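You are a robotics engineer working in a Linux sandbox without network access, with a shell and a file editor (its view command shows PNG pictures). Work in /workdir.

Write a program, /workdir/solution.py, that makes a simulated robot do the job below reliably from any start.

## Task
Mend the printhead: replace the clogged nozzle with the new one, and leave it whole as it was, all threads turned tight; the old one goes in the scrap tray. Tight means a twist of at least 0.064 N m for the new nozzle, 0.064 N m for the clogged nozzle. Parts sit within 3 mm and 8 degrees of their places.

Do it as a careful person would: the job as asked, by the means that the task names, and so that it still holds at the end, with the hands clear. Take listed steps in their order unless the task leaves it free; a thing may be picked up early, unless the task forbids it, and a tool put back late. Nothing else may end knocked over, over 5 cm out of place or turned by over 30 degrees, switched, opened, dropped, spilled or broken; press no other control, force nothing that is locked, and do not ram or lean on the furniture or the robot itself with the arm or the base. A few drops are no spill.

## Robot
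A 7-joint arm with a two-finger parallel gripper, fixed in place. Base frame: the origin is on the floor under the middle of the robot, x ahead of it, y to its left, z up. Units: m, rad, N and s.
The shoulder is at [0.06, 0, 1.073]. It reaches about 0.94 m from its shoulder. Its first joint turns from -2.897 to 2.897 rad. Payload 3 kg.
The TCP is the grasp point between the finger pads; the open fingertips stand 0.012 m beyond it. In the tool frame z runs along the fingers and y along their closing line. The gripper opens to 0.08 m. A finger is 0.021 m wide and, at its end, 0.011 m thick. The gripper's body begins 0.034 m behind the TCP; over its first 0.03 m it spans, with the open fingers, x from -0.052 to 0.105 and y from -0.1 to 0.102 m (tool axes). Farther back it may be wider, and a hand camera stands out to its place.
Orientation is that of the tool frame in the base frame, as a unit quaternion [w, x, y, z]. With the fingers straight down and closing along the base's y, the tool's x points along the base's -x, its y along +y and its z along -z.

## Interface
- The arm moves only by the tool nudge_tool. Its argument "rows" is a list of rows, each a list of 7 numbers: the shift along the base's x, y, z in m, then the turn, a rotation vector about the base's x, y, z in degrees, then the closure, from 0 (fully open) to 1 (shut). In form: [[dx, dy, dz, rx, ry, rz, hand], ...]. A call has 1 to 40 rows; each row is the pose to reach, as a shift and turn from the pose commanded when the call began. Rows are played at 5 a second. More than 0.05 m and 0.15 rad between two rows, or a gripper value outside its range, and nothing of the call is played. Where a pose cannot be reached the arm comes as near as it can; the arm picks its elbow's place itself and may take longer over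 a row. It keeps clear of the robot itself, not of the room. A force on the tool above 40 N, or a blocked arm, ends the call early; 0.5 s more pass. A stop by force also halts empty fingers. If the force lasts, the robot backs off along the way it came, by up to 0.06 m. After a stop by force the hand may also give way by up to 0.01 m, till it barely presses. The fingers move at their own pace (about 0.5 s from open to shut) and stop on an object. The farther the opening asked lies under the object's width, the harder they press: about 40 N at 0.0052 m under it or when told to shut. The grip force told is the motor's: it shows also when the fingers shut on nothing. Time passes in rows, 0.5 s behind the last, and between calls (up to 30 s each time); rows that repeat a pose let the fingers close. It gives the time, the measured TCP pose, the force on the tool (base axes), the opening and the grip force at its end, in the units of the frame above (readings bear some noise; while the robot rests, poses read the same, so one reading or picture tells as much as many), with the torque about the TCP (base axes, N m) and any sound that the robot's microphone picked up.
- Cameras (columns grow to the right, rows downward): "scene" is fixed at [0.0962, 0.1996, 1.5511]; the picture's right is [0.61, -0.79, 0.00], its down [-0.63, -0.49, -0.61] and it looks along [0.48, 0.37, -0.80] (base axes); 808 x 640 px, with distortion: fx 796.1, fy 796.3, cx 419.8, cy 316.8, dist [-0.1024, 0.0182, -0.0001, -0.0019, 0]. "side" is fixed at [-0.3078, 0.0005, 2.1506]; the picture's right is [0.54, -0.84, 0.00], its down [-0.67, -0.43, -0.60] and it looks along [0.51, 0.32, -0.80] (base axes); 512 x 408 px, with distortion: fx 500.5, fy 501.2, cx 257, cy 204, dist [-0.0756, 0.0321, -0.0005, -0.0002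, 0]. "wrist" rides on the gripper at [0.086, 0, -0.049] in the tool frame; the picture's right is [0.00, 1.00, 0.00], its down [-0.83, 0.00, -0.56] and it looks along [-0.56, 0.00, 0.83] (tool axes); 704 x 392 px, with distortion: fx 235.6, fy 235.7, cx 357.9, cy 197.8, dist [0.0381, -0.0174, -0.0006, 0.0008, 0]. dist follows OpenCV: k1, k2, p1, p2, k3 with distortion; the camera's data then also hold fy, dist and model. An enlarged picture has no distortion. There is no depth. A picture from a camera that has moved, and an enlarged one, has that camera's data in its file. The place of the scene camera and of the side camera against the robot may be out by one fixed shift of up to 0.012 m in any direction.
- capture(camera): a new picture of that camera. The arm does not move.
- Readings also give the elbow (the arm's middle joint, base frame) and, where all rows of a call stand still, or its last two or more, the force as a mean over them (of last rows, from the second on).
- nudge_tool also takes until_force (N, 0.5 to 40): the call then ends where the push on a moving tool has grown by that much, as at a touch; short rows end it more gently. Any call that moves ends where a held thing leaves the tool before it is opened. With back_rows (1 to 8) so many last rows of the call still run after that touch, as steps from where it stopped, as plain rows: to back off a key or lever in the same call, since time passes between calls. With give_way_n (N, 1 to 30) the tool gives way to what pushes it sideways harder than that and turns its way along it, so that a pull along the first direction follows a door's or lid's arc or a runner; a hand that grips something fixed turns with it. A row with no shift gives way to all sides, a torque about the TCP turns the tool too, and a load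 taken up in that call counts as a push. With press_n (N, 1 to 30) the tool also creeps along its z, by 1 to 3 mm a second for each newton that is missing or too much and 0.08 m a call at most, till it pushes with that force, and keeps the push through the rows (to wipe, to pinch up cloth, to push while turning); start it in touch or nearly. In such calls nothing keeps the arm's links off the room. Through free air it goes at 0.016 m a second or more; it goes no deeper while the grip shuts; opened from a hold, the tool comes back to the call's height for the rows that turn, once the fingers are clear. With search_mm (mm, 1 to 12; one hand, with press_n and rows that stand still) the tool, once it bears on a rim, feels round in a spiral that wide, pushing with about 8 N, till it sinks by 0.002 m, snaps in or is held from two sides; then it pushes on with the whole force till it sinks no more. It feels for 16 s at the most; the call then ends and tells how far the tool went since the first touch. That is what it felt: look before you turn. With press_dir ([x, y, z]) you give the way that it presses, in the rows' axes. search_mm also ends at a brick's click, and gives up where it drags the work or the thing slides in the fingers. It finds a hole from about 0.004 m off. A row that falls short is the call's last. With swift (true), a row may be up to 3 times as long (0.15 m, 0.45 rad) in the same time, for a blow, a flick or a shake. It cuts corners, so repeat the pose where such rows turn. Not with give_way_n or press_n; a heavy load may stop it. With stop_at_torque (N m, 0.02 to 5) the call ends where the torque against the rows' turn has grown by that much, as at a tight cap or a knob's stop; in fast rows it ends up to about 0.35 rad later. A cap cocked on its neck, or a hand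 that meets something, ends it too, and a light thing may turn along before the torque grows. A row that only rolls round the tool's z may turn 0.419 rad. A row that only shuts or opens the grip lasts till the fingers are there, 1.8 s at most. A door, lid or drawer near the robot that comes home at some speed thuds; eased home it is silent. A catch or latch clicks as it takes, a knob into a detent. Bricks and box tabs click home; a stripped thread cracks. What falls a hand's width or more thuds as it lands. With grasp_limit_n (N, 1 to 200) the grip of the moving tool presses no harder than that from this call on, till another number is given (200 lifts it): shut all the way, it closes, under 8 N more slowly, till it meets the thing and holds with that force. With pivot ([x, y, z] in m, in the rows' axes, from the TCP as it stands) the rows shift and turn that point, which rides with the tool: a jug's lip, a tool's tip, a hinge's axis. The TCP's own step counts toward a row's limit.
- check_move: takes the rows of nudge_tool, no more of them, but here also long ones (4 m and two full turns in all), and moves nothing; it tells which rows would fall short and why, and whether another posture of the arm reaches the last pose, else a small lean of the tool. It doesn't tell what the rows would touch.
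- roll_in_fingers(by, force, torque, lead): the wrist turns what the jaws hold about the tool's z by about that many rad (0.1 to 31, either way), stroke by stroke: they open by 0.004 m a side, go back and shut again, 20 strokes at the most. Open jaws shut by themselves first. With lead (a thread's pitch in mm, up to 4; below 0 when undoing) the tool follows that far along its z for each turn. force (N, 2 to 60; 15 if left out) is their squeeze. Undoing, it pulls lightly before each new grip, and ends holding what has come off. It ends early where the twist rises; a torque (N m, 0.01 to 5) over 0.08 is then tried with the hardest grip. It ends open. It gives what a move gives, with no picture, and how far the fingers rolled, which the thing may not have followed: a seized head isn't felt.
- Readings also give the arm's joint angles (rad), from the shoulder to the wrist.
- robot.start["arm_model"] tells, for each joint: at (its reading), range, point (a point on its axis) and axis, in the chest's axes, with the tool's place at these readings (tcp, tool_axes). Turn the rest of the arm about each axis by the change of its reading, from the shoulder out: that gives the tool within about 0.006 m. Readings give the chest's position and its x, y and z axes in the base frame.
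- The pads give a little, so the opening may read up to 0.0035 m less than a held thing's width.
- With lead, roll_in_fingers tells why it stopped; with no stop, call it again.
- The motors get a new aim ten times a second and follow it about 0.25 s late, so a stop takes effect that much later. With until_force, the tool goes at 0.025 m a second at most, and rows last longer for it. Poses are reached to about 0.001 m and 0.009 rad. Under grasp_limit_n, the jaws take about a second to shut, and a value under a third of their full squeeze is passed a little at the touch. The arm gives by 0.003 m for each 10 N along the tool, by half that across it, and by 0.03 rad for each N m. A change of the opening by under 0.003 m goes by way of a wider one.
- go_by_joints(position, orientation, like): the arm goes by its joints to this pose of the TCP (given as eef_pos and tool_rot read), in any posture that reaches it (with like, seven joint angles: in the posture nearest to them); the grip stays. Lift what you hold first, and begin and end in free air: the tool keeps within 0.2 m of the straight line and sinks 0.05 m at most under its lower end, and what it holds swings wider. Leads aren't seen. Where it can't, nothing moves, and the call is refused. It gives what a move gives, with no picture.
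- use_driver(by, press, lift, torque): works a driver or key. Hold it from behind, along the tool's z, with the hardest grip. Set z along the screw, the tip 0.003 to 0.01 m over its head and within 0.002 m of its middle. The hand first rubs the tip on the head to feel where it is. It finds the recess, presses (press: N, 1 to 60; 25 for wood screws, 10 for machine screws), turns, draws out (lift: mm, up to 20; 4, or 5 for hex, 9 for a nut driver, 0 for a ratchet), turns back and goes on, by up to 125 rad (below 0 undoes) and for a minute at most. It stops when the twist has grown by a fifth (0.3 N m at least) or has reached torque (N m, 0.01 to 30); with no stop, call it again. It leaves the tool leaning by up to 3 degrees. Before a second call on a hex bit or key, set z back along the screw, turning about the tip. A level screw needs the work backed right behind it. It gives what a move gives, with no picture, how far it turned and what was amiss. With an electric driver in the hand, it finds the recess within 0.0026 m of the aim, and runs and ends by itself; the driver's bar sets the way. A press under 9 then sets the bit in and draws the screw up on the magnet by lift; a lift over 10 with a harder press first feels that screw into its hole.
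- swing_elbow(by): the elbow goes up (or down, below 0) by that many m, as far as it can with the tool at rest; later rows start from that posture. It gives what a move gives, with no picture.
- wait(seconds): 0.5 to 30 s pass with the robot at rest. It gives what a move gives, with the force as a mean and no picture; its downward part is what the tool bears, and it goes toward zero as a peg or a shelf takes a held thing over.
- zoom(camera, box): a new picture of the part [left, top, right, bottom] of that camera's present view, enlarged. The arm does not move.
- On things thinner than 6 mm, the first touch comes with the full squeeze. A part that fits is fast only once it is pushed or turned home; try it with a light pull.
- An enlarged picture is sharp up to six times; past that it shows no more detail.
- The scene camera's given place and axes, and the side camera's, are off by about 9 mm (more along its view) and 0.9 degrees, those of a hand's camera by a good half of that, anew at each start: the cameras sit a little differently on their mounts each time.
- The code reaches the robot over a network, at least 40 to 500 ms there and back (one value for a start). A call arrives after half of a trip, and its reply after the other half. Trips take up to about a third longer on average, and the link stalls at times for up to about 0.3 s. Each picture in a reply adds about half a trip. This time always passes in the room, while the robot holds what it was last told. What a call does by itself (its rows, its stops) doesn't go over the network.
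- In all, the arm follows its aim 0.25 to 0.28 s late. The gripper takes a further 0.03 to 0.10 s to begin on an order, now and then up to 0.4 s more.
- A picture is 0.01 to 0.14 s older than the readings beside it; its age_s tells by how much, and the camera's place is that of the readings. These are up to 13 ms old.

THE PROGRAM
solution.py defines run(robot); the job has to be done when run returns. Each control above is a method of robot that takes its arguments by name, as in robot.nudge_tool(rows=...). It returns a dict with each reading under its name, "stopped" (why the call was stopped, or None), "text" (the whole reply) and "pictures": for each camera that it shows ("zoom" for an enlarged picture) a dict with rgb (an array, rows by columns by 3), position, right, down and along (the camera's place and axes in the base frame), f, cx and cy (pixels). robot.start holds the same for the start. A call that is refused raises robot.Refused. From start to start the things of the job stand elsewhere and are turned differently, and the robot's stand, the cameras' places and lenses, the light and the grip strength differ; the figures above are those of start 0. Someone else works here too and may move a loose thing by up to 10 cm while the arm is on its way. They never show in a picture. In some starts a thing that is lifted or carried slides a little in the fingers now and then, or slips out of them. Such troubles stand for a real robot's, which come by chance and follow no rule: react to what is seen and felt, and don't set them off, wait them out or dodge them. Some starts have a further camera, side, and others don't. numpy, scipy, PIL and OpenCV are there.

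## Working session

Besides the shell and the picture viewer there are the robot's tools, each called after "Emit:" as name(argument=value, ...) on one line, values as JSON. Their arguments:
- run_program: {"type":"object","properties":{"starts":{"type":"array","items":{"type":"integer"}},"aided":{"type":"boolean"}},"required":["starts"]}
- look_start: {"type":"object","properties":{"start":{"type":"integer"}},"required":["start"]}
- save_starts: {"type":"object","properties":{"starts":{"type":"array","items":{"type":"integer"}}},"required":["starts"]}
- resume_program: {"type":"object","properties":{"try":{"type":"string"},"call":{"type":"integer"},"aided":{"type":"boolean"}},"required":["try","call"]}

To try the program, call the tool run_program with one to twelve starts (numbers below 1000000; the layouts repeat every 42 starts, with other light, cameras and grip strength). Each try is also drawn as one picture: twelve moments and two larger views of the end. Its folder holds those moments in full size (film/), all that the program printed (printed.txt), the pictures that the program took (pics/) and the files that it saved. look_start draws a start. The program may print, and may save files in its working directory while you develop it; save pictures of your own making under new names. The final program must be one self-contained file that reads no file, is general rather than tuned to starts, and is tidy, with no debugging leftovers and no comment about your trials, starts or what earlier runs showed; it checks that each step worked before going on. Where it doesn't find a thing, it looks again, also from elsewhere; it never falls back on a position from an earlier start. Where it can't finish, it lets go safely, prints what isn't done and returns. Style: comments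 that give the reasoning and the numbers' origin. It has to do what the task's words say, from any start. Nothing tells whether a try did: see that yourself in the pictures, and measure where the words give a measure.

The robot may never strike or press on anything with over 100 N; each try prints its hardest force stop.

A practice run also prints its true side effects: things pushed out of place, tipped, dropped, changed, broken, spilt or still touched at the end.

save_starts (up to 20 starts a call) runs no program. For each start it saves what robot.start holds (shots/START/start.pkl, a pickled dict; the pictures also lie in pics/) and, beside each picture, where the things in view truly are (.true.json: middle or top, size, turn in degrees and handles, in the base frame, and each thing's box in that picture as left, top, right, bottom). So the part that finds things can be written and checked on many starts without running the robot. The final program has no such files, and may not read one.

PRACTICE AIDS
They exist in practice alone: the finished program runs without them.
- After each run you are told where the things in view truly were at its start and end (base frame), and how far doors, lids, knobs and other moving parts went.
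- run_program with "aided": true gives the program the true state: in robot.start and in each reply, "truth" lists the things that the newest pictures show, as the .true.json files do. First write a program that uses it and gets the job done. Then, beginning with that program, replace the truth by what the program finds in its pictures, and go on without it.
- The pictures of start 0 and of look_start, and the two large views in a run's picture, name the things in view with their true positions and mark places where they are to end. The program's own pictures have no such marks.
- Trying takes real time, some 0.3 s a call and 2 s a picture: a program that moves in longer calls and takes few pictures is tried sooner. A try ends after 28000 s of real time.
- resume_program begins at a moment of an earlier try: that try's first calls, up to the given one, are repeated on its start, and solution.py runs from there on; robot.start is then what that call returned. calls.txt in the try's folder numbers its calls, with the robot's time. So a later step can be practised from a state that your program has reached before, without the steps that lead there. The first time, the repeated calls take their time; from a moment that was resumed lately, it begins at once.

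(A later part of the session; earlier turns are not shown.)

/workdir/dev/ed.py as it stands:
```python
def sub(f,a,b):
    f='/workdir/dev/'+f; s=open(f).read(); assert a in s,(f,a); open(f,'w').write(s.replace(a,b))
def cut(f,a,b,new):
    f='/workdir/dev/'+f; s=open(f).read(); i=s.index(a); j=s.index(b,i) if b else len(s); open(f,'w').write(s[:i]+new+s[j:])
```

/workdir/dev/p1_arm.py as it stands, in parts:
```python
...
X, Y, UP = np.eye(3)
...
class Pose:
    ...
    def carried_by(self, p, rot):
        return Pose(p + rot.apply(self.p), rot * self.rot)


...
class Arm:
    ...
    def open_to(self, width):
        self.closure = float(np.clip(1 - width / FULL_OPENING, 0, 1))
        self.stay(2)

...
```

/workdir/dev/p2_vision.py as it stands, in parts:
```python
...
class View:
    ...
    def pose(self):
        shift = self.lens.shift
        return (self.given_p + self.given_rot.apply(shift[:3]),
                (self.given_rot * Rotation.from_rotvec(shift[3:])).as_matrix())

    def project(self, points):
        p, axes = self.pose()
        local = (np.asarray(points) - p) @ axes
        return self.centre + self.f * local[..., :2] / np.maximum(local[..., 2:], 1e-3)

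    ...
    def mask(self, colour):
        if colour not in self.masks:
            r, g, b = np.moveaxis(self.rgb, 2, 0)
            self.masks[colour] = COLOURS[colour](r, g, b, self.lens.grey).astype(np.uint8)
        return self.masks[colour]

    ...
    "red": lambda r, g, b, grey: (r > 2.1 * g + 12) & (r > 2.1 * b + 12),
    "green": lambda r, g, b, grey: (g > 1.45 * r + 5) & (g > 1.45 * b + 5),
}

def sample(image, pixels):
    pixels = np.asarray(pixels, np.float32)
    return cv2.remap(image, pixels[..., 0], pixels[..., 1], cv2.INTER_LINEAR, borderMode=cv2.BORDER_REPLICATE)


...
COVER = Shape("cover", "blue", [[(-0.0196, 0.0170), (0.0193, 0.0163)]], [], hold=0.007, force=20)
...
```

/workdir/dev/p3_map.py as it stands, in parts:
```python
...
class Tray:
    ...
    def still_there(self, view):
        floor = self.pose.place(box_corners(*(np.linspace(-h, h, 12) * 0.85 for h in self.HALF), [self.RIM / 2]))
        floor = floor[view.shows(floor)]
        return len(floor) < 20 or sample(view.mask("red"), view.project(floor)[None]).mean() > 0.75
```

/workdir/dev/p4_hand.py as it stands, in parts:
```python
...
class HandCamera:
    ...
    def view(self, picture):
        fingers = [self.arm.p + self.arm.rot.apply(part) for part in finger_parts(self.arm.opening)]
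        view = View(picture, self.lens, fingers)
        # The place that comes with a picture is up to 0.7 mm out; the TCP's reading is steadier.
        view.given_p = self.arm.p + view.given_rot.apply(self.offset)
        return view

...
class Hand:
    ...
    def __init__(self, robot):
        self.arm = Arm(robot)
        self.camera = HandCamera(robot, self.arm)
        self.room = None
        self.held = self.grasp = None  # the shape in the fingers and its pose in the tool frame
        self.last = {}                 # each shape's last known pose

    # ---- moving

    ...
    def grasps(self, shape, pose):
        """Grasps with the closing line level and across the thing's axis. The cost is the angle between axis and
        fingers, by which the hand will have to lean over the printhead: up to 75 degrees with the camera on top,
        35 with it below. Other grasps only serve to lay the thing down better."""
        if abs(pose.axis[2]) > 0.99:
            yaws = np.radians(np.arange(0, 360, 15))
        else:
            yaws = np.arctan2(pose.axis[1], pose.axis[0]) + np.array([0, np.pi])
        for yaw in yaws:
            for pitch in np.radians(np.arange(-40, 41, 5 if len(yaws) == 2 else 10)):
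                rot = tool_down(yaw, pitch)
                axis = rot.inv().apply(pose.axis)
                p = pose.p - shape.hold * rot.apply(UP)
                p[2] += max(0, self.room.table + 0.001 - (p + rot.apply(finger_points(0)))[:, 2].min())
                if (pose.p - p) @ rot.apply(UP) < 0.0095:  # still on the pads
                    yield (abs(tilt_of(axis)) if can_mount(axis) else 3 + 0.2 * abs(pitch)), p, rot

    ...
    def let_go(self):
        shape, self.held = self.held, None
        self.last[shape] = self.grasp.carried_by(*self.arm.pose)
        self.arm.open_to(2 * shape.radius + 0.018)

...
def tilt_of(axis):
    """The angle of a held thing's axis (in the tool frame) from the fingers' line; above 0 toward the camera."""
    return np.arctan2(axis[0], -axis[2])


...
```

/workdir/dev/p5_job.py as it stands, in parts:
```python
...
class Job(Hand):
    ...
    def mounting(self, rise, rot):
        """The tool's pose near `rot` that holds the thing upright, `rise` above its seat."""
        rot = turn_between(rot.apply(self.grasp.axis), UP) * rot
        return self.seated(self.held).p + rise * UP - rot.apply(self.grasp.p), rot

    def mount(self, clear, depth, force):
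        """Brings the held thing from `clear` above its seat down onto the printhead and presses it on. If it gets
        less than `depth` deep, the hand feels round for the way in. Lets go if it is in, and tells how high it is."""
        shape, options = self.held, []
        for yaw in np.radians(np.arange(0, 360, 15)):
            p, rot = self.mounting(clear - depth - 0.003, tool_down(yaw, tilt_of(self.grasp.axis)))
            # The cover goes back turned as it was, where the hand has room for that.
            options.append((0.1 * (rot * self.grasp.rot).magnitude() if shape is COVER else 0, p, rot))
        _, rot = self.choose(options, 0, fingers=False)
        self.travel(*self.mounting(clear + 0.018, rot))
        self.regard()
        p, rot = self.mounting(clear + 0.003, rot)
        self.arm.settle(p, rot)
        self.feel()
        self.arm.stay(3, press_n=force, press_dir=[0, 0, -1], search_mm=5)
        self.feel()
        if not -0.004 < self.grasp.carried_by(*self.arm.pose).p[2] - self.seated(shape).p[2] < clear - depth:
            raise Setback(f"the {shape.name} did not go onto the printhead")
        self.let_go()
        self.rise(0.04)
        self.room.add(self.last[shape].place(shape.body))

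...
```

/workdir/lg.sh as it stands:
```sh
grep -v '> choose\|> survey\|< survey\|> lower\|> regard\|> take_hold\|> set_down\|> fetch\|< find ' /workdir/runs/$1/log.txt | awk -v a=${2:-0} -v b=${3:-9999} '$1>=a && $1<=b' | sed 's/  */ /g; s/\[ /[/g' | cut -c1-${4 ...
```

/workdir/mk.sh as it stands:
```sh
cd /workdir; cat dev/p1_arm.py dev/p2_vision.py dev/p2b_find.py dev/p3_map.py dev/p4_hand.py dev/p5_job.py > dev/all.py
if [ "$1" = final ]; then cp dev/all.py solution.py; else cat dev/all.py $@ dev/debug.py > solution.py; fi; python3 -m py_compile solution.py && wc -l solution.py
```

Emit:
run_program(starts=[1,2,3,5,6,10], aided=true)

```text
start 1: the program ran to its end; ended at 463 s after 180 calls; force stops 0; side effects: none; picture: runs/018_start1/film.png
truly, at the start (base frame, m): new nozzle middle [0.34, 0.451, 0.76], turned -110.0 degrees; heater cover middle [0.53, 0.456, 0.818], turned 0.0 degrees; clogged nozzle middle [0.53, 0.456, 0.821], turned 0.0 degrees; scrap tray top [0.358, 0.544, 0.744], turned 14.0 degrees
truly, at the end (base frame, m): new nozzle middle [0.53, 0.456, 0.821], turned -110.0 degrees; heater cover middle [0.53, 0.456, 0.818], turned 6.0 degrees; clogged nozzle middle [0.359, 0.558, 0.752], turned -164.0 degrees; scrap tray top [0.358, 0.544, 0.744], turned 14.0 degrees; nozzle block middle [0.413, 0.434, 0.753], turned 26.0 degrees; long finger link middle [0.217, 0.424, 0.795], turned to 85.0 degrees (shut 0.0, open 95.0); ring finger tip middle [0.164, 0.448, 0.852], turned to 0.0 degrees (shut 0.0, open 95.0); long finger tip middle [0.219, 0.399, 0.777], turned to 85.0 degrees (shut 0.0, open 95.0); printed long finger middle [0.217, 0.447, 0.78], turned 0.0 degrees; ring finger link middle [0.169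, 0.448, 0.814], turned to 0.0 degrees (shut 0.0, open 95.0); scrap tray middle [0.358, 0.544, 0.751], turned 14.0 degrees; printed ring finger middle [0.171, 0.448, 0.78], turned 0.0 degrees; thumb tip middle [0.125, 0.448, 0.82], turned to 0.0 degrees (shut 0.0, open 95.0); index finger tip middle [0.091, 0.448, 0.85], turned to 0.0 degrees (shut 0.0, open 95.0); printed thumb middle [0.125, 0.448, 0.78], turned 0.0 degrees; index finger link middle [0.083, 0.448, 0.814], turned to 0.0 degrees (shut 0.0, open 95.0)
truly, parts that move: long finger link turns from 0 (shut) to 95 (open) degrees: 85 at the start, 85 to 85 on the way, 85 at the end; ring finger tip turns from 0 (shut) to 95 (open) degrees: 0 at the start, 0 to 0 on the way, 0 at the end; long finger tip turns from 0 (shut) to 95 (open) degrees: 85 at the start, 85 to 85 on the way, 85 at the end; ring finger link turns from 0 (shut) to 95 (open) degrees: 0 at the start, 0 to 0 on the way, 0 at the end; thumb tip turns from 0 (shut) to 95 (open) degrees: 0 at the start, 0 to 0 on the way, 0 at the end; index finger tip turns from 0 (shut) to 95 (open) degrees: 0 at the start, 0 to 0 on the way, 0 at the end; index finger link turns from 0 (shut) to 95 (open) degrees: 0 at the start, 0 to 0 on the way, 0 at the end
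The printhead is mended.

start 2: the program ran to its end; ended at 478 s after 182 calls; force stops 0; side effects: none; picture: runs/018_start2/film.png
truly, at the start (base frame, m): new nozzle middle [0.402, 0.504, 0.76], turned -37.0 degrees; heater cover middle [0.63, 0.556, 0.818], turned 0.0 degrees; clogged nozzle middle [0.63, 0.556, 0.821], turned 0.0 degrees; scrap tray top [0.533, 0.639, 0.744], turned 6.0 degrees; ring finger tip middle [0.264, 0.548, 0.852], turned to 0.0 degrees (shut 0.0, open 95.0); long finger tip middle [0.319, 0.499, 0.777], turned to 85.0 degrees (shut 0.0, open 95.0); long finger link middle [0.317, 0.524, 0.795], turned to 85.0 degrees (shut 0.0, open 95.0); ring finger link middle [0.269, 0.548, 0.814], turned to 0.0 degrees (shut 0.0, open 95.0); nozzle block middle [0.557, 0.456, 0.753], turned 10.0 degrees; printed long finger middle [0.317, 0.547, 0.78], turned 0.0 degrees; index finger tip middle [0.191, 0.548, 0.85], turned to 0.0 degrees (shut 0.0, open 95.0); thumb tip middle [0.225, 0.548, 0.82], turned to 0.0 degrees (shut 0.0, open 95.0); printed ring finger middle [0.271, 0.548, 0.78], turned 0.0 degrees; index finger link middle [0.183, 0.548, 0.814], turned to 0.0 degrees (shut 0.0, open 95.0); printed thumb middle [0.225, 0.548, 0.78], turned 0.0 degrees
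truly, at the end (base frame, m): new nozzle middle [0.63, 0.556, 0.821], turned -153.0 degrees; heater cover middle [0.63, 0.556, 0.818], turned 6.0 degrees; clogged nozzle middle [0.537, 0.636, 0.752], turned -174.0 degrees; scrap tray top [0.533, 0.639, 0.744], turned 6.0 degrees; nozzle block middle [0.557, 0.456, 0.753], turned 10.0 degrees; long finger link middle [0.317, 0.524, 0.795], turned to 85.0 degrees (shut 0.0, open 95.0); ring finger tip middle [0.264, 0.548, 0.852], turned to 0.0 degrees (shut 0.0, open 95.0); long finger tip middle [0.319, 0.499, 0.777], turned to 85.0 degrees (shut 0.0, open 95.0); printed long finger middle [0.317, 0.547, 0.78], turned 0.0 degrees; ring finger link middle [0.269, 0.548, 0.814], turned to 0.0 degrees (shut 0.0, open 95.0); scrap tray middle [0.533, 0.639, 0.751], turned 6.0 degrees; printed ring finger middle [0.271, 0.548, 0.78], turned 0.0 degrees; thumb tip middle [0.225, 0.548, 0.82], turned to 0.0 degrees (shut 0.0, open 95.0); index finger tip middle [0.191, 0.548, 0.85], turned to 0.0 degrees (shut 0.0, open 95.0); printed thumb middle [0.225, 0.548, 0.78], turned 0.0 degrees; index finger link middle [0.183, 0.548, 0.814], turned to 0.0 degrees (shut 0.0, open 95.0)
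truly, parts that move: ring finger tip turns from 0 (shut) to 95 (open) degrees: 0 at the start, 0 to 0 on the way, 0 at the end; long finger tip turns from 0 (shut) to 95 (open) degrees: 85 at the start, 85 to 85 on the way, 85 at the end; long finger link turns from 0 (shut) to 95 (open) degrees: 85 at the start, 85 to 85 on the way, 85 at the end; ring finger link turns from 0 (shut) to 95 (open) degrees: 0 at the start, 0 to 0 on the way, 0 at the end; index finger tip turns from 0 (shut) to 95 (open) degrees: 0 at the start, 0 to 0 on the way, 0 at the end; thumb tip turns from 0 (shut) to 95 (open) degrees: 0 at the start, 0 to 0 on the way, 0 at the end; index finger link turns from 0 (shut) to 95 (open) degrees: 0 at the start, 0 to 0 on the way, 0 at the end
The printhead is mended.

start 3: the program ran to its end; ended at 550 s after 180 calls; force stops 0; side effects: none; picture: runs/018_start3/film.png
truly, at the start (base frame, m): new nozzle middle [0.503, 0.566, 0.76], turned -35.0 degrees; heater cover middle [0.58, 0.606, 0.818], turned 0.0 degrees; scrap tray top [0.464, 0.677, 0.744], turned 177.0 degrees
truly, at the end (base frame, m): new nozzle middle [0.58, 0.606, 0.821], turned -20.0 degrees; heater cover middle [0.58, 0.606, 0.818], turned -22.0 degrees; clogged nozzle middle [0.467, 0.681, 0.752], turned 147.0 degrees; scrap tray top [0.464, 0.677, 0.744], turned 177.0 degrees; long finger link middle [0.267, 0.574, 0.795], turned to 85.0 degrees (shut 0.0, open 95.0); ring finger tip middle [0.214, 0.598, 0.852], turned to 0.0 degrees (shut 0.0, open 95.0); long finger tip middle [0.269, 0.549, 0.777], turned to 85.0 degrees (shut 0.0, open 95.0); printed long finger middle [0.267, 0.597, 0.78], turned 0.0 degrees; nozzle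 block middle [0.362, 0.651, 0.753], turned -1.0 degrees; scrap tray middle [0.464, 0.677, 0.751], turned 177.0 degrees; ring finger link middle [0.219, 0.598, 0.814], turned to 0.0 degrees (shut 0.0, open 95.0); printed ring finger middle [0.221, 0.598, 0.78], turned 0.0 degrees; thumb tip middle [0.175, 0.598, 0.82], turned to 0.0 degrees (shut 0.0, open 95.0); index finger tip middle [0.141, 0.598, 0.85], turned to 0.0 degrees (shut 0.0, open 95.0); printed thumb middle [0.175, 0.598, 0.78], turned 0.0 degrees; index finger link middle [0.133, 0.598, 0.814], turned to 0.0 degrees (shut 0.0, open 95.0)
truly, parts that move: long finger link turns from 0 (shut) to 95 (open) degrees: 85 at the start, 85 to 85 on the way, 85 at the end; ring finger tip turns from 0 (shut) to 95 (open) degrees: 0 at the start, 0 to 0 on the way, 0 at the end; long finger tip turns from 0 (shut) to 95 (open) degrees: 85 at the start, 85 to 85 on the way, 85 at the end; ring finger link turns from 0 (shut) to 95 (open) degrees: 0 at the start, 0 to 0 on the way, 0 at the end; thumb tip turns from 0 (shut) to 95 (open) degrees: 0 at the start, 0 to 0 on the way, 0 at the end; index finger tip turns from 0 (shut) to 95 (open) degrees: 0 at the start, 0 to 0 on the way, 0 at the end; index finger link turns from 0 (shut) to 95 (open) degrees: 0 at the start, 0 to 0 on the way, 0 at the end; little finger link turns from 0 (shut) to 95 (open) degrees: 85 at the start, 85 to 85 on the way, 85 at the end
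The printhead is mended.

start 5: the program ran to its end; ended at 663 s after 238 calls; force stops 0; side effects: none; picture: runs/018_start5/film.png
truly, at the start (base frame, m): new nozzle middle [0.383, 0.646, 0.748], turned -163.0 degrees; heater cover middle [0.48, 0.556, 0.818], turned 0.0 degrees; clogged nozzle middle [0.48, 0.556, 0.821], turned 0.0 degrees; scrap tray top [0.576, 0.489, 0.744], turned 99.0 degrees; index finger tip middle [0.041, 0.548, 0.85], turned to 0.0 degrees (shut 0.0, open 95.0); ring finger tip middle [0.114, 0.548, 0.852], turned to 0.0 degrees (shut 0.0, open 95.0); thumb tip middle [0.075, 0.548, 0.82], turned to 0.0 degrees (shut 0.0, open 95.0); index finger link middle [0.033, 0.548, 0.814], turned to 0.0 degrees (shut 0.0, open 95.0); ring finger link middle [0.118, 0.548, 0.814], turned to 0.0 degrees (shut 0.0, open 95.0); little finger link middle [-0.017, 0.53, 0.795], turned to 85.0 degrees (shut 0.0, open 95.0); little finger tip middle [-0.016, 0.511, 0.782], turned to 85.0 degrees (shut 0.0, open 95.0); long finger link middle [0.167, 0.524, 0.795], turned to 85.0 degrees (shut 0.0, open 95.0); printed thumb middle [0.075, 0.548, 0.78], turned 0.0 degrees; printed index finger middle [0.029, 0.548, 0.78], turned 0.0 degrees; printed ring finger middle [0.121, 0.548, 0.78], turned 0.0 degrees; printed little finger middle [-0.017, 0.547, 0.78], turned 0.0 degrees
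truly, at the end (base frame, m): new nozzle middle [0.48, 0.556, 0.821], turned 105.0 degrees; heater cover middle [0.48, 0.556, 0.818], turned 4.0 degrees; clogged nozzle middle [0.592, 0.487, 0.752], turned -111.0 degrees; scrap tray top [0.576, 0.489, 0.744], turned 99.0 degrees; nozzle block middle [0.356, 0.576, 0.753], turned -37.0 degrees; long finger link middle [0.167, 0.524, 0.795], turned to 85.0 degrees (shut 0.0, open 95.0); long finger tip middle [0.169, 0.499, 0.777], turned to 85.0 degrees (shut 0.0, open 95.0); ring finger tip middle [0.114, 0.548, 0.852], turned to 0.0 degrees (shut 0.0, open 95.0); printed long finger middle [0.167, 0.547, 0.78], turned 0.0 degrees; scrap tray middle [0.576, 0.489, 0.751], turned 99.0 degrees; ring finger link middle [0.118, 0.548, 0.814], turned to 0.0 degrees (shut 0.0, open 95.0); printed ring finger middle [0.121, 0.548, 0.78], turned 0.0 degrees; thumb tip middle [0.075, 0.548, 0.82], turned to 0.0 degrees (shut 0.0, open 95.0); index finger tip middle [0.041, 0.548, 0.85], turned to 0.0 degrees (shut 0.0, open 95.0); printed thumb middle [0.075, 0.548, 0.78], turned 0.0 degrees; index finger link middle [0.033, 0.548, 0.814], turned to 0.0 degrees (shut 0.0, open 95.0)
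truly, parts that move: index finger tip turns from 0 (shut) to 95 (open) degrees: 0 at the start, 0 to 0 on the way, 0 at the end; ring finger tip turns from 0 (shut) to 95 (open) degrees: 0 at the start, 0 to 0 on the way, 0 at the end; thumb tip turns from 0 (shut) to 95 (open) degrees: 0 at the start, 0 to 0 on the way, 0 at the end; index finger link turns from 0 (shut) to 95 (open) degrees: 0 at the start, 0 to 0 on the way, 0 at the end; ring finger link turns from 0 (shut) to 95 (open) degrees: 0 at the start, 0 to 0 on the way, 0 at the end; little finger link turns from 0 (shut) to 95 (open) degrees: 85 at the start, 85 to 85 on the way, 85 at the end; little finger tip turns from 0 (shut) to 95 (open) degrees: 85 at the start, 85 to 85 on the way, 85 at the end; long finger link turns from 0 (shut) to 95 (open) degrees: 85 at the start, 85 to 85 on the way, 85 at the end
Trying again: the tray is no longer where it was seen.
Trying again: the tray is no longer where it was seen.
Trying again: the tray is no longer where it was seen.
The printhead is mended.

start 6: the program ran to its end; ended at 504 s after 181 calls; force stops 0; side effects: none; picture: runs/018_start6/film.png
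truly, at the start (base frame, m): new nozzle middle [0.47, 0.66, 0.76], turned -134.0 degrees; heater cover middle [0.48, 0.556, 0.818], turned 0.0 degrees; clogged nozzle middle [0.48, 0.556, 0.821], turned 0.0 degrees; scrap tray top [0.326, 0.681, 0.744], turned 19.0 degrees; ring finger tip middle [0.114, 0.548, 0.852], turned to 0.0 degrees (shut 0.0, open 95.0); index finger tip middle [0.041, 0.548, 0.85], turned to 0.0 degrees (shut 0.0, open 95.0); thumb tip middle [0.075, 0.548, 0.82], turned to 0.0 degrees (shut 0.0, open 95.0); ring finger link middle [0.119, 0.548, 0.814], turned to 0.0 degrees (shut 0.0, open 95.0); index finger link middle [0.033, 0.548, 0.814], turned to 0.0 degrees (shut 0.0, open 95.0); long finger link middle [0.167, 0.524, 0.795], turned to 85.0 degrees (shut 0.0, open 95.0); long finger tip middle [0.169, 0.499, 0.777], turned to 85.0 degrees (shut 0.0, open 95.0); printed ring finger middle [0.121, 0.548, 0.78], turned 0.0 degrees; printed thumb middle [0.075, 0.548, 0.78], turned 0.0 degrees; printed long finger middle [0.167, 0.547, 0.78], turned 0.0 degrees; little finger link middle [-0.017, 0.53, 0.795], turned to 85.0 degrees (shut 0.0, open 95.0); printed index finger middle [0.029, 0.548, 0.78], turned 0.0 degrees
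truly, at the end (base frame, m): new nozzle middle [0.48, 0.556, 0.821], turned -119.0 degrees; heater cover middle [0.48, 0.556, 0.818], turned 2.0 degrees; clogged nozzle middle [0.33, 0.673, 0.752], turned -178.0 degrees; scrap tray top [0.326, 0.682, 0.744], turned 19.0 degrees; nozzle block middle [0.385, 0.513, 0.753], turned -37.0 degrees; long finger link middle [0.167, 0.524, 0.795], turned to 85.0 degrees (shut 0.0, open 95.0); long finger tip middle [0.169, 0.499, 0.777], turned to 85.0 degrees (shut 0.0, open 95.0); ring finger tip middle [0.114, 0.548, 0.852], turned to 0.0 degrees (shut 0.0, open 95.0); printed long finger middle [0.167, 0.547, 0.78], turned 0.0 degrees; ring finger link middle [0.119, 0.548, 0.814], turned to 0.0 degrees (shut 0.0, open 95.0); printed ring finger middle [0.121, 0.548, 0.78], turned 0.0 degrees; scrap tray middle [0.326, 0.682, 0.751], turned 19.0 degrees; thumb tip middle [0.075, 0.548, 0.82], turned to 0.0 degrees (shut 0.0, open 95.0); index finger tip middle [0.041, 0.548, 0.85], turned to 0.0 degrees (shut 0.0, open 95.0); printed thumb middle [0.075, 0.548, 0.78], turned 0.0 degrees; index finger link middle [0.033, 0.548, 0.814], turned to 0.0 degrees (shut 0.0, open 95.0)
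truly, parts that move: ring finger tip turns from 0 (shut) to 95 (open) degrees: 0 at the start, 0 to 0 on the way, 0 at the end; index finger tip turns from 0 (shut) to 95 (open) degrees: 0 at the start, 0 to 0 on the way, 0 at the end; thumb tip turns from 0 (shut) to 95 (open) degrees: 0 at the start, 0 to 0 on the way, 0 at the end; ring finger link turns from 0 (shut) to 95 (open) degrees: 0 at the start, 0 to 0 on the way, 0 at the end; index finger link turns from 0 (shut) to 95 (open) degrees: 0 at the start, 0 to 0 on the way, 0 at the end; long finger link turns from 0 (shut) to 95 (open) degrees: 85 at the start, 85 to 85 on the way, 85 at the end; long finger tip turns from 0 (shut) to 95 (open) degrees: 85 at the start, 85 to 85 on the way, 85 at the end; little finger link turns from 0 (shut) to 95 (open) degrees: 85 at the start, 85 to 85 on the way, 85 at the end
The printhead is mended.

start 10: the program ran to its end; ended at 498 s after 185 calls; force stops 0; side effects: none; picture: runs/018_start10/film.png
truly, at the start (base frame, m): new nozzle middle [0.585, 0.163, 0.76], turned -70.0 degrees; heater cover middle [0.803, 0.054, 0.818], turned -45.0 degrees; scrap tray top [0.876, 0.152, 0.744], turned -48.0 degrees
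truly, at the end (base frame, m): new nozzle middle [0.803, 0.054, 0.821], turned -174.0 degrees; heater cover middle [0.803, 0.054, 0.818], turned -48.0 degrees; clogged nozzle middle [0.865, 0.149, 0.752], turned 99.0 degrees; scrap tray top [0.876, 0.153, 0.744], turned -48.0 degrees; nozzle block middle [0.694, 0.172, 0.753], turned -78.0 degrees; long finger link middle [0.559, 0.253, 0.795], turned to 85.0 degrees (shut 0.0, open 95.0); ring finger tip middle [0.539, 0.307, 0.852], turned to 0.0 degrees (shut 0.0, open 95.0); long finger tip middle [0.543, 0.234, 0.777], turned to 85.0 degrees (shut 0.0, open 95.0); printed long finger middle [0.576, 0.269, 0.78], turned -45.0 degrees; ring finger link middle [0.542, 0.304, 0.814], turned to 0.0 degrees (shut 0.0, open 95.0); printed ring finger middle [0.544, 0.302, 0.78], turned -45.0 degrees; thumb tip middle [0.511, 0.334, 0.82], turned to 0.0 degrees (shut 0.0, open 95.0); scrap tray middle [0.876, 0.153, 0.751], turned -48.0 degrees; index finger tip middle [0.487, 0.359, 0.85], turned to 0.0 degrees (shut 0.0, open 95.0); printed thumb middle [0.511, 0.334, 0.78], turned -45.0 degrees; index finger link middle [0.482, 0.364, 0.814], turned to 0.0 degrees (shut 0.0, open 95.0)
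truly, parts that move: long finger link turns from 0 (shut) to 95 (open) degrees: 85 at the start, 85 to 85 on the way, 85 at the end; long finger tip turns from 0 (shut) to 95 (open) degrees: 85 at the start, 85 to 85 on the way, 85 at the end; ring finger tip turns from 0 (shut) to 95 (open) degrees: 0 at the start, 0 to 0 on the way, 0 at the end; ring finger link turns from 0 (shut) to 95 (open) degrees: 0 at the start, 0 to 0 on the way, 0 at the end; thumb tip turns from 0 (shut) to 95 (open) degrees: 0 at the start, 0 to 0 on the way, 0 at the end; index finger tip turns from 0 (shut) to 95 (open) degrees: 0 at the start, 0 to 0 on the way, 0 at the end; index finger link turns from 0 (shut) to 95 (open) degrees: 0 at the start, 0 to 0 on the way, 0 at the end
The printhead is mended.
```

```bash
cd /workdir; sh lg.sh 018_start5 50 175 170 | grep -v '< lower'; for s in 1 2 3 6 10; do echo $s; grep -h 'grasp P' runs/018_start$s/log.txt | sed 's/  */ /g; s/\[ /[/g' | cut -c1-60 | tr '\n' ';' | sed 's/grasp P//g; s/ax\[[^]]*\]//g'; echo; done
```

```text
 50 180 ~ clogged nozzle [0.48, 0.556, 0.828] -> [0.48, 0.556, 0.857] tilt 1
 50 180 < unscrew True
 50 180 > scrap_old
 50 180 > find_tray
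 51 187 ~ clogged nozzle [0.48, 0.556, 0.857] -> [0.527, 0.44, 0.887] tilt 0
 53 187 fit clogged nozzle 1 P([525.9 439.7 894.3] ax[-0.035 -0.021 0.999]) 0.51
 53 187 grasp P([1.5 -0. 5.7] ax[0.043 0.013 -0.999]) tilt 2.4 world P([525.9 439.7 894.3] ax[-0.035 -0.021 0.999]) ([0.527, 0.441, 0.887], 'tilt', 0, 'yaw', 177.0)
 54 187 < choose ([566.5 494.3 774.9], z[-0.34 0.04 -0.94]x[0.93 -0.1 -0.34])
 55 196 ~ clogged nozzle [0.527, 0.441, 0.887] -> [0.561, 0.495, 0.817] tilt 21
 56 196 ! scrap_old Setback('the tray is no longer where it was seen')
 57 199 ~ clogged nozzle [0.562, 0.494, 0.818] -> [0.561, 0.495, 0.857] tilt 21
 57 199 . nudge {'until_force': 15} -> [0.5652, 0.4941, 0.8697] F [0.4, -0.6, 0.2] op 0.0144 | 
 57 199 > scrap_old
 57 199 > find_tray
 58 205 ~ clogged nozzle [0.561, 0.495, 0.857] -> [0.529, 0.444, 0.887] tilt 1
 60 205 fit clogged nozzle 1 P([527.7 443.5 894.6] ax[-0.044 -0.017 0.999]) 0.5
 60 205 grasp P([1.5 -0. 5.7] ax[0.043 0.013 -0.999]) tilt 2.4 world P([527.8 443.7 894.5] ax[-0.042 -0.015 0.999]) ([0.529, 0.444, 0.887], 'tilt', 1, 'yaw', 177.0)
 61 205 < choose ([566. 494.5 774.9], z[-0.34 0.03 -0.94]x[0.94 -0.09 -0.34])
 62 213 ~ clogged nozzle [0.529, 0.444, 0.887] -> [0.562, 0.494, 0.818] tilt 21
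 63 213 ! scrap_old Setback('the tray is no longer where it was seen')
 64 216 ~ clogged nozzle [0.562, 0.494, 0.818] -> [0.562, 0.495, 0.858] tilt 21
 64 216 . nudge {'until_force': 15} -> [0.5657, 0.4942, 0.8701] F [-0.3, -0.5, 0.0] op 0.0144 | 
 64 216 > scrap_old
 64 216 > find_tray
 65 222 ~ clogged nozzle [0.562, 0.495, 0.858] -> [0.527, 0.444, 0.886] tilt 0
 67 222 fit clogged nozzle 1 P([526.2 443.6 893.2] ax[-0.038 -0.012 0.999]) 0.51
 67 222 grasp P([1.5 -0. 5.7] ax[0.043 0.013 -0.999]) tilt 2.4 world P([526.6 444. 894.3] ax[-0.045 -0.018 0.999]) ([0.527, 0.444, 0.886], 'tilt', 0, 'yaw', 178.0)
 68 222 < choose ([566.7 494.4 774.9], z[-0.34 0.04 -0.94]x[0.93 -0.1 -0.34])
 69 230 ~ clogged nozzle [0.527, 0.444, 0.886] -> [0.563, 0.494, 0.816] tilt 20
 70 230 ! scrap_old Setback('the tray is no longer where it was seen')
 71 234 ~ clogged nozzle [0.563, 0.494, 0.816] -> [0.563, 0.495, 0.856] tilt 20
 71 234 . nudge {'until_force': 15} -> [0.5668, 0.4946, 0.8695] F [0.4, 0.4, 0.1] op 0.0144 | 
 71 234 > scrap_old
 71 234 > find_tray
 72 239 ~ clogged nozzle [0.563, 0.495, 0.856] -> [0.527, 0.444, 0.886] tilt 0
 74 239 fit clogged nozzle 1 P([526.1 442.7 893.4] ax[-0.03 -0.015 0.999]) 0.54
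 74 239 grasp P([1.5 -0. 5.7] ax[0.043 0.013 -0.999]) tilt 2.4 world P([526.3 442.9 894.6] ax[-0.035 -0.021 0.999]) ([0.527, 0.444, 0.886], 'tilt', 0, 'yaw', 178.0)
 75 239 < choose ([566. 496.7 774.9], z[-0.32 0.12 -0.94]x[0.88 -0.33 -0.34])
 76 248 ~ clogged nozzle [0.527, 0.444, 0.886] -> [0.563, 0.499, 0.816] tilt 20
 78 252 ~ clogged nozzle [0.563, 0.498, 0.816] -> [0.562, 0.498, 0.764] tilt 21
 78 252 . nudge {'until_force': 2.5} -> [0.566, 0.4969, 0.7772] F [0.2, -0.5, 0.7] op 0.0144 | stopped in row 12: the force on the tool changed by as much 
 79 253 ~ clogged nozzle [0.562, 0.498, 0.764] -> [0.592, 0.487, 0.752] tilt 90
 80 255 < scrap_old False
 80 255 > scrap_old
 80 255 > find clogged nozzle
 90 271 > inspect clogged nozzle [598.8 484.6 748.9]
 96 291 fit clogged nozzle 3 P([599.2 484.3 752.6] ax[0.936 -0.352 -0.014]) 0.5
 96 291 fit clogged nozzle 3 P([597.4 485.3 752.1] ax[0.907 -0.405 0.119]) 0.46
 96 291 fit clogged nozzle 3 P([597.4 485.3 751.8] ax[-0.733 0.037 0.68 ]) 0.28
 96 291 < inspect P([599.2 484.3 752.6] ax[0.936 -0.352 -0.014])
 96 291 truth ([0.592, 0.487, 0.752], 'tilt', 90, 'yaw', -111.0)
 96 291 > find_tray
 98 296 < scrap_old True
 98 296 > insert_new
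 98 296 > find new nozzle
108 310 > inspect new nozzle [384.4 639.2 748. ]
114 330 fit new nozzle 3 P([384.4 640.7 748.7] ax[0.296 -0.955 -0.01 ]) 0.88
114 330 fit new nozzle 3 P([384.4 640.7 748.7] ax[0.293 -0.956 -0.01 ]) 0.87
114 330 fit new nozzle 3 P([384.5 640.2 748.5] ax[-0.441 0.538 0.718]) 0.32
114 330 < inspect P([384.4 640.7 748.7] ax[0.296 -0.955 -0.01 ])
114 330 truth ([0.383, 0.646, 0.748], 'tilt', 90, 'yaw', -163.0)
114 330 > pick new nozzle P([384.4 640.7 748.7] ax[0.296 -0.955 -0.01 ])
115 330 < choose ([383.6 643.3 756.2], z[0.1 -0.33 -0.94]x[0.28 -0.9 0.34])
121 344 fit new nozzle 1 P([384.4 640.7 748.7] ax[0.296 -0.955 -0.01 ]) 0.95
123 349 . nudge {'until_force': 3.5} -> [0.384, 0.6434, 0.7564] F [0.9, -0.1, 0.4] op 0.0332 | 
127 355 . nudge {'grasp_limit_n': 25} -> [0.3835, 0.6429, 0.7549] F [0.1, 0.4, -0.3] op 0.0146 | 
127 355 grasp P([0.1 -0. 6.6] ax[0.934 -0.003 0.357]) tilt 110.9 world P([384.2 640.6 748.7] ax[0.296 -0.955 -0.01 ]) ([0.382, 0.646, 0.748], 'tilt', 90, 'yaw', -163.0)
128 357 ~ new nozzle [0.382, 0.646, 0.748] -> [0.383, 0.647, 0.799] tilt 90
129 357 fit new nozzle 1 P([384. 642.2 798.3] ax[0.296 -0.954 -0.045]) 0.58
129 357 grasp P([0.1 -0. 6.6] ax[0.934 -0.003 0.357]) tilt 110.9 world P([384.4 641.2 799.9] ax[0.296 -0.955 -0.01 ]) ([0.382, 0.647, 0.799], 'tilt', 90, 'yaw', -163.0)
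129 357 > park
130 357 < choose ([294.8 660.4 756. ], z[-0.06 -0.34 -0.94]x[-0.16 -0.93 0.34])
131 366 ~ new nozzle [0.383, 0.647, 0.799] -> [0.295, 0.664, 0.803] tilt 90
132 366 fit new nozzle 1 P([294.7 659.4 803. ] ax[-0.167 -0.984 -0.066]) 0.53
132 366 grasp P([0.1 -0. 6.6] ax[0.934 -0.003 0.357]) tilt 110.9 world P([294.5 658.2 804.7] ax[-0.168 -0.986 -0.017]) ([0.296, 0.664, 0.803], 'tilt', 90, 'yaw', 170.0)
133 371 ~ new nozzle [0.296, 0.664, 0.803] -> [0.296, 0.663, 0.748] tilt 89
133 371 . nudge {'until_force': 2.5} -> [0.2953, 0.66, 0.7567] F [-0.3, -0.2, 0.6] op 0.0146 | stopped in row 12: the force on the tool changed by as much 
135 374 < fetch False
135 374 < insert_new False
135 374 > insert_new
135 374 > find new nozzle
145 388 > inspect new nozzle [294.9 656. 747.6]
151 410 fit new nozzle 3 P([295. 657.5 748.4] ax[-0.167 -0.986 0.002]) 0.91
151 410 fit new nozzle 3 P([293.8 655.2 748.7] ax[0.706 0.685 0.179]) 0.24
151 410 fit new nozzle 3 P([295. 657.5 748.4] ax[-0.167 -0.986 0.005]) 0.91
151 410 < inspect P([295. 657.5 748.4] ax[-0.167 -0.986 0.002])
151 410 truth ([0.296, 0.663, 0.748], 'tilt', 90, 'yaw', 170.0)
151 410 > pick new nozzle P([295. 657.5 748.4] ax[-0.167 -0.986 0.002])
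152 410 < choose ([294.6 655.5 756.1], z[0.04 0.26 -0.97]x[-0.16 -0.95 -0.26])
158 422 fit new nozzle 1 P([294.7 657.5 748.4] ax[-0.167 -0.986 0.002]) 0.86
160 427 . nudge {'until_force': 3.5} -> [0.2938, 0.6553, 0.7567] F [0.4, -0.1, -0.2] op 0.0333 | 
164 433 . nudge {'grasp_limit_n': 25} -> [0.2947, 0.6549, 0.7558] F [0.9, 1.0, 0.3] op 0.0145 | 
164 433 grasp P([-0.6 0. 7.8] ax[0.965 -0.005 -0.264]) tilt 74.7 world P([295.1 657.5 748.4] ax[-0.167 -0.986 0.002]) ([0.296, 0.663, 0.748], 'tilt', 90, 'yaw', 170.0)
165 435 ~ new nozzle [0.296, 0.663, 0.748] -> [0.295, 0.663, 0.797] tilt 90
166 435 fit new nozzle 1 P([293.9 656.8 798.2] ax[-0.169 -0.985 0.046]) 0.51
166 435 grasp P([-0.6 0. 7.8] ax[0.965 -0.005 -0.264]) tilt 74.7 world P([294. 657. 798.2] ax[-0.169 -0.986 0.004]) ([0.295, 0.663, 0.798], 'tilt', 90, 'yaw', 170.0)
166 435 < fetch True
166 435 > mount
167 435 < choose ([486.4 552.3 838.8], z[-0.84 0.48 -0.26]x[-0.23 0.14 0.96])
168 444 ~ new nozzle [0.295, 0.663, 0.798] -> [0.48, 0.557, 0.859] tilt 0
169 444 fit new nozzle 1 P([480.7 556.6 864.5] ax[0.054 -0.037 0.998]) 0.41
169 444 grasp P([-0.6 0. 7.8] ax[0.965 -0.005 -0.264]) tilt 74.7 world P([480.7 556.6 865.1] ax[-0.005 -0.003 1. ]) ([0.48, 0.557, 0.859], 'tilt', 0, 'yaw', 105.0)
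170 446 ~ new nozzle [0.48, 0.557, 0.859] -> [0.479, 0.556, 0.843] tilt 0
171 453 ~ new nozzle [0.479, 0.556, 0.843] -> [0.48, 0.556, 0.824] tilt 0
171 453 . nudge {'press_n': 4, 'press_dir': [0, 0, -1], 'search_mm': 5} -> [0.487, 0.5521, 0.8345] F [-0.3, 0.4, -0.4] op 0.0145 | stopped in row 3: it sank and bears aga
173 456 < insert_new True
173 456 > tighten
173 456 > on_printhead new nozzle
1
 30 54 ([0. 0. 6.9] ) tilt 0.0 world P([; 34 62 ([0. 0. 6.9] ) tilt 0.0 world P([; 50 162 ([0. -0. 8.] ) tilt -0.3; 54 171 ([0. -0. 8.] ) tilt -0.3;107 264 ([-0. 0. 8.5] ) tilt -0.;109 266 ([-0. 0. 8.5] ) tilt -0.;112 268 ([-0. 0. 8.5] ) tilt -0.;163 440 ([0.1 -0. 6.2] ) tilt -;165 442 ([0.1 -0. 6.2] ) tilt -;168 445 ([0.1 -0. 6.2] ) tilt -;
2
 32 57 ([0. 0. 7.5] ) tilt -0.3 wo; 36 65 ([0. 0. 7.5] ) tilt -0.3 wo; 52 166 ([0. -0. 8.] ) tilt -0.1; 56 175 ([2.4 -0. 6. ] ) tilt 2;109 272 ([0.3 -0. 8.6] ) tilt 0.3;111 274 ([0.3 -0. 8.6] ) tilt 0.3;114 280 ([0.3 -0. 8.6] ) tilt 0.3;165 454 ([0. 0. 7.3] ) tilt -0.;167 456 ([0. 0. 7.3] ) tilt -0.;170 458 ([0. 0. 7.3] ) tilt -0.;
3
 29 70 ([0. -0. 6.1] ) tilt -0.1; 33 80 ([0. -0. 6.1] ) tilt -0.1; 49 187 ([-0. 0. 8.] ) tilt 0.4 ; 53 197 ([-0. 0. 8.] ) tilt 0.4 ;106 316 ([0. -0. 7.6] ) tilt 0.2;108 319 ([0. -0. 7.6] ) tilt 0.2;111 322 ([0. -0. 7.6] ) tilt 0.2;163 518 ([-0.5 0. 6.1] ) tilt 0.;165 520 ([-0.5 0. 6.1] ) tilt 0.;168 525 ([-0.5 0. 6.1] ) tilt 0.;
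6
 30 63 ([-0.3 0. 7.3] ) tilt -0; 34 71 ([-0.3 0. 7.3] ) tilt -0; 50 174 ([-0.1 -0. 8. ] ) tilt 0.6; 54 183 ([1.5 -0. 5.4] ) tilt 2.;107 289 ([0. -0. 7.6] ) tilt 0.5 ;109 291 ([0. -0. 7.6] ) tilt 0.5 ;112 293 ([0. -0. 7.6] ) tilt 0.5 ;166 479 ([0.2 -0. 7.6] ) tilt 0.1;168 481 ([0.2 -0. 7.6] ) tilt 0.1;171 484 ([0.2 -0. 7.6] ) tilt 0.1;
10
 32 61 ([0.7 -0. 7.3] ) tilt 0.1 ; 36 69 ([0.7 -0. 7.3] ) tilt 0.1 ; 52 171 ([0.1 -0. 8. ] ) tilt -0; 56 180 ([0.1 -0. 8. ] ) tilt -0;109 285 ([0.2 0. 7.6] ) tilt -0;111 287 ([0.2 0. 7.6] ) tilt -0;114 292 ([0.2 0. 7.6] ) tilt -0;168 471 ([0.1 -0. 7.4] ) tilt 0.1;170 474 ([0.1 -0. 7.4] ) tilt 0.1;173 477 ([0.1 -0. 7.4] ) tilt 0.1;
```

```bash
cd /workdir; ls runs/018_start5/pics | sed -n 1,60p | tr '\n' ' '; sed -n 52,58p runs/018_start5/calls.txt | cut -c1-150; cat dev/mont.py
```

```text
000_scene.json 000_scene.png 000_side.json 000_side.png 000_wrist.json 000_wrist.png 004_wrist.json 004_wrist.png 006_wrist.json 006_wrist.png 008_wrist.json 008_wrist.png 011_wrist.json 011_wrist.png 014_zoom.json 014_zoom.png 016_zoom.json 016_zoom.png 019_zoom.json 019_zoom.png 022_zoom.json 022_zoom.png 024_zoom.json 024_zoom.png 027_zoom.json 027_zoom.png 044_zoom.json 044_zoom.png 068_wrist.json 068_wrist.png 069_zoom.json 069_zoom.png 072_wrist.json 072_wrist.png 076_wrist.json 076_wrist.png 077_zoom.json 077_zoom.png 081_wrist.json 081_wrist.png 084_wrist.json 084_wrist.png 085_zoom.json 085_zoom.png 089_wrist.json 089_wrist.png 093_wrist.json 093_wrist.png 094_zoom.json 094_zoom.png 097_wrist.json 097_wrist.png 105_wrist.json 105_wrist.png 107_wrist.json 107_wrist.png 110_wrist.json 110_wrist.png 112_wrist.json 112_wrist.png 52 187.7 s capture
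53 188.3 s zoom
54 191.0 s check_move
55 196.3 s nudge_tool
56 196.6 s capture
57 199.3 s nudge_tool
58 204.9 s nudge_tool
import sys,cv2,numpy as np
# mont.py out cols width files...
out,cols,w=sys.argv[1],int(sys.argv[2]),int(sys.argv[3]); fs=sys.argv[4:]
ims=[]
for f in fs:
    im=cv2.imread(f); im=cv2.resize(im,(w,int(im.shape[0]*w/im.shape[1])),interpolation=cv2.INTER_AREA)
    cv2.putText(im,'/'.join(f.split('/')[-3:]).replace('/pics','').replace('.png',''),(3,13),0,.45,(0,255,255),1); ims.append(im)
rows=[]
for i in range(0,len(ims),cols):
    r=ims[i:i+cols]; h=max(x.shape[0] for x in r)
    r=np.hstack([np.pad(x,((0,h-x.shape[0]),(0,0),(0,0))) for x in r]); rows.append(np.pad(r,((0,0),(0,cols*w-r.shape[1]),(0,0))))
cv2.imwrite(out,np.vstack(rows))
```

```bash
cd /workdir; P=runs/018_start5/pics; python3 dev/mont.py c.png 2 600 $P/068_wrist.png $P/072_wrist.png $P/097_wrist.png $P/069_zoom.png
```

```text
(no output)
```

View /workdir/c.png

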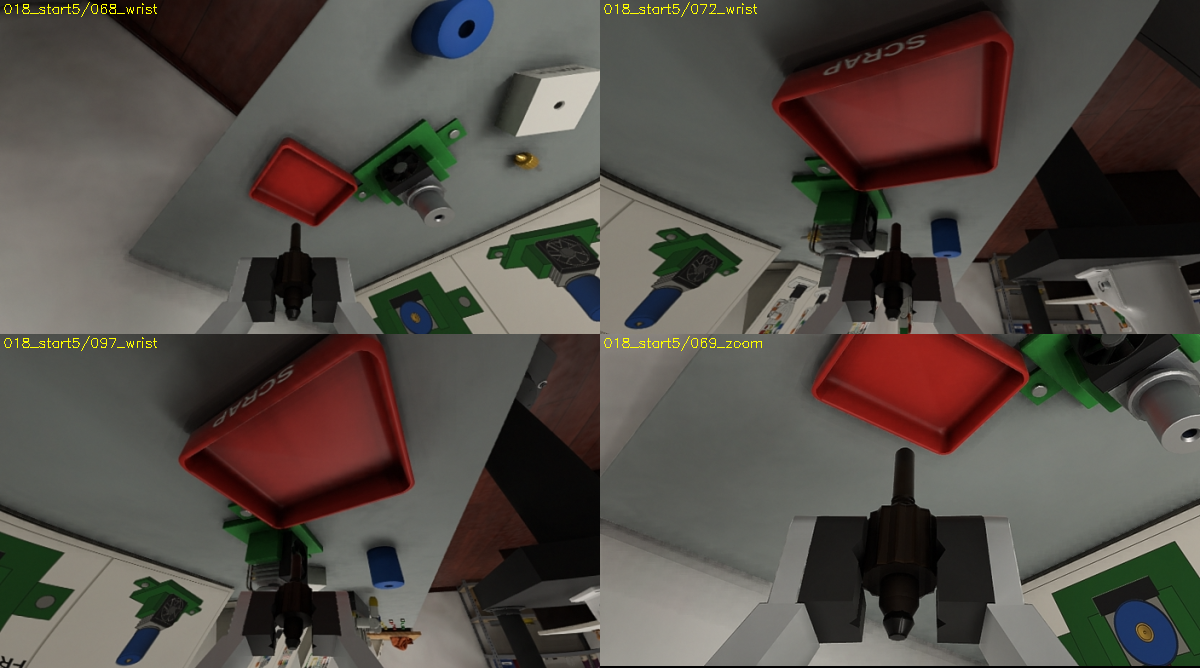

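```bash
cd /workdir; python3 - <<'E'
exec(open('dev/ed.py').read())
sub('p2_vision.py','''    "green": lambda r, g, b, grey: (g > 1.45 * r + 5) & (g > 1.45 * b + 5),
''','''    "reddish": lambda r, g, b, grey: (r > 1.25 * g + 5) & (r > 1.25 * b + 5),  # red under a sheen
''')
sub('p3_map.py','sample(view.mask("red"), view.project(floor)[None])','sample(view.mask("reddish"), view.project(floor)[None])')
cut('p4_hand.py','        if abs(pose.axis[2]) > 0.99:\n            yaws','            for pitch in np.radians(np.arange(-40, 41, 5','''        upright = abs(pose.axis[2]) > 0.99
        # An upright thing is best held as it was before; then it can go back turned as it was.
        heading = (pose.rot * self.held_as.get(shape, pose.rot).inv()).apply(X) if upright else pose.axis
        for turn in np.radians(np.arange(-180, 180, 15 if upright else 180)):
            yaw = np.arctan2(heading[1], heading[0]) + turn
            liking = 0.2 * abs(turn) if upright and shape is COVER else 0
''')
sub('p4_hand.py','5 if len(yaws) == 2 else 10','10 if upright else 5')
sub('p4_hand.py','yield (abs(tilt_of(axis)) if','yield liking + (abs(tilt_of(axis)) if')
sub('p4_hand.py',"        self.last = {}                 # each shape's last known pose\n","        self.last = {}                 # each shape's last known pose\n        self.held_as = {}              # and its turn in the tool frame when it was let go\n")
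sub('p4_hand.py',"        self.last[shape] = self.grasp.carried_by(*self.arm.pose)\n        self.arm.open_to(2","        self.last[shape], self.held_as[shape] = self.grasp.carried_by(*self.arm.pose), self.grasp.rot\n        self.arm.open_to(2")
cut('p5_job.py',"        for yaw in np.radians(np.arange(0, 360, 15)):\n            p, rot = self.mounting","        _, rot = self.choose","""        for turn in np.radians(np.arange(-180, 180, 15)):
            p, rot = self.mounting(clear - depth - 0.003, Rotation.from_rotvec(turn * UP) * self.grasp.rot.inv())
            # The cover is round, but it goes back turned as it was where the hand has room for that.
            options.append((0.5 * abs(turn) if shape is COVER else 0, p, rot))
""")
E
sh mk.sh
```

```text
1479 solution.py
```

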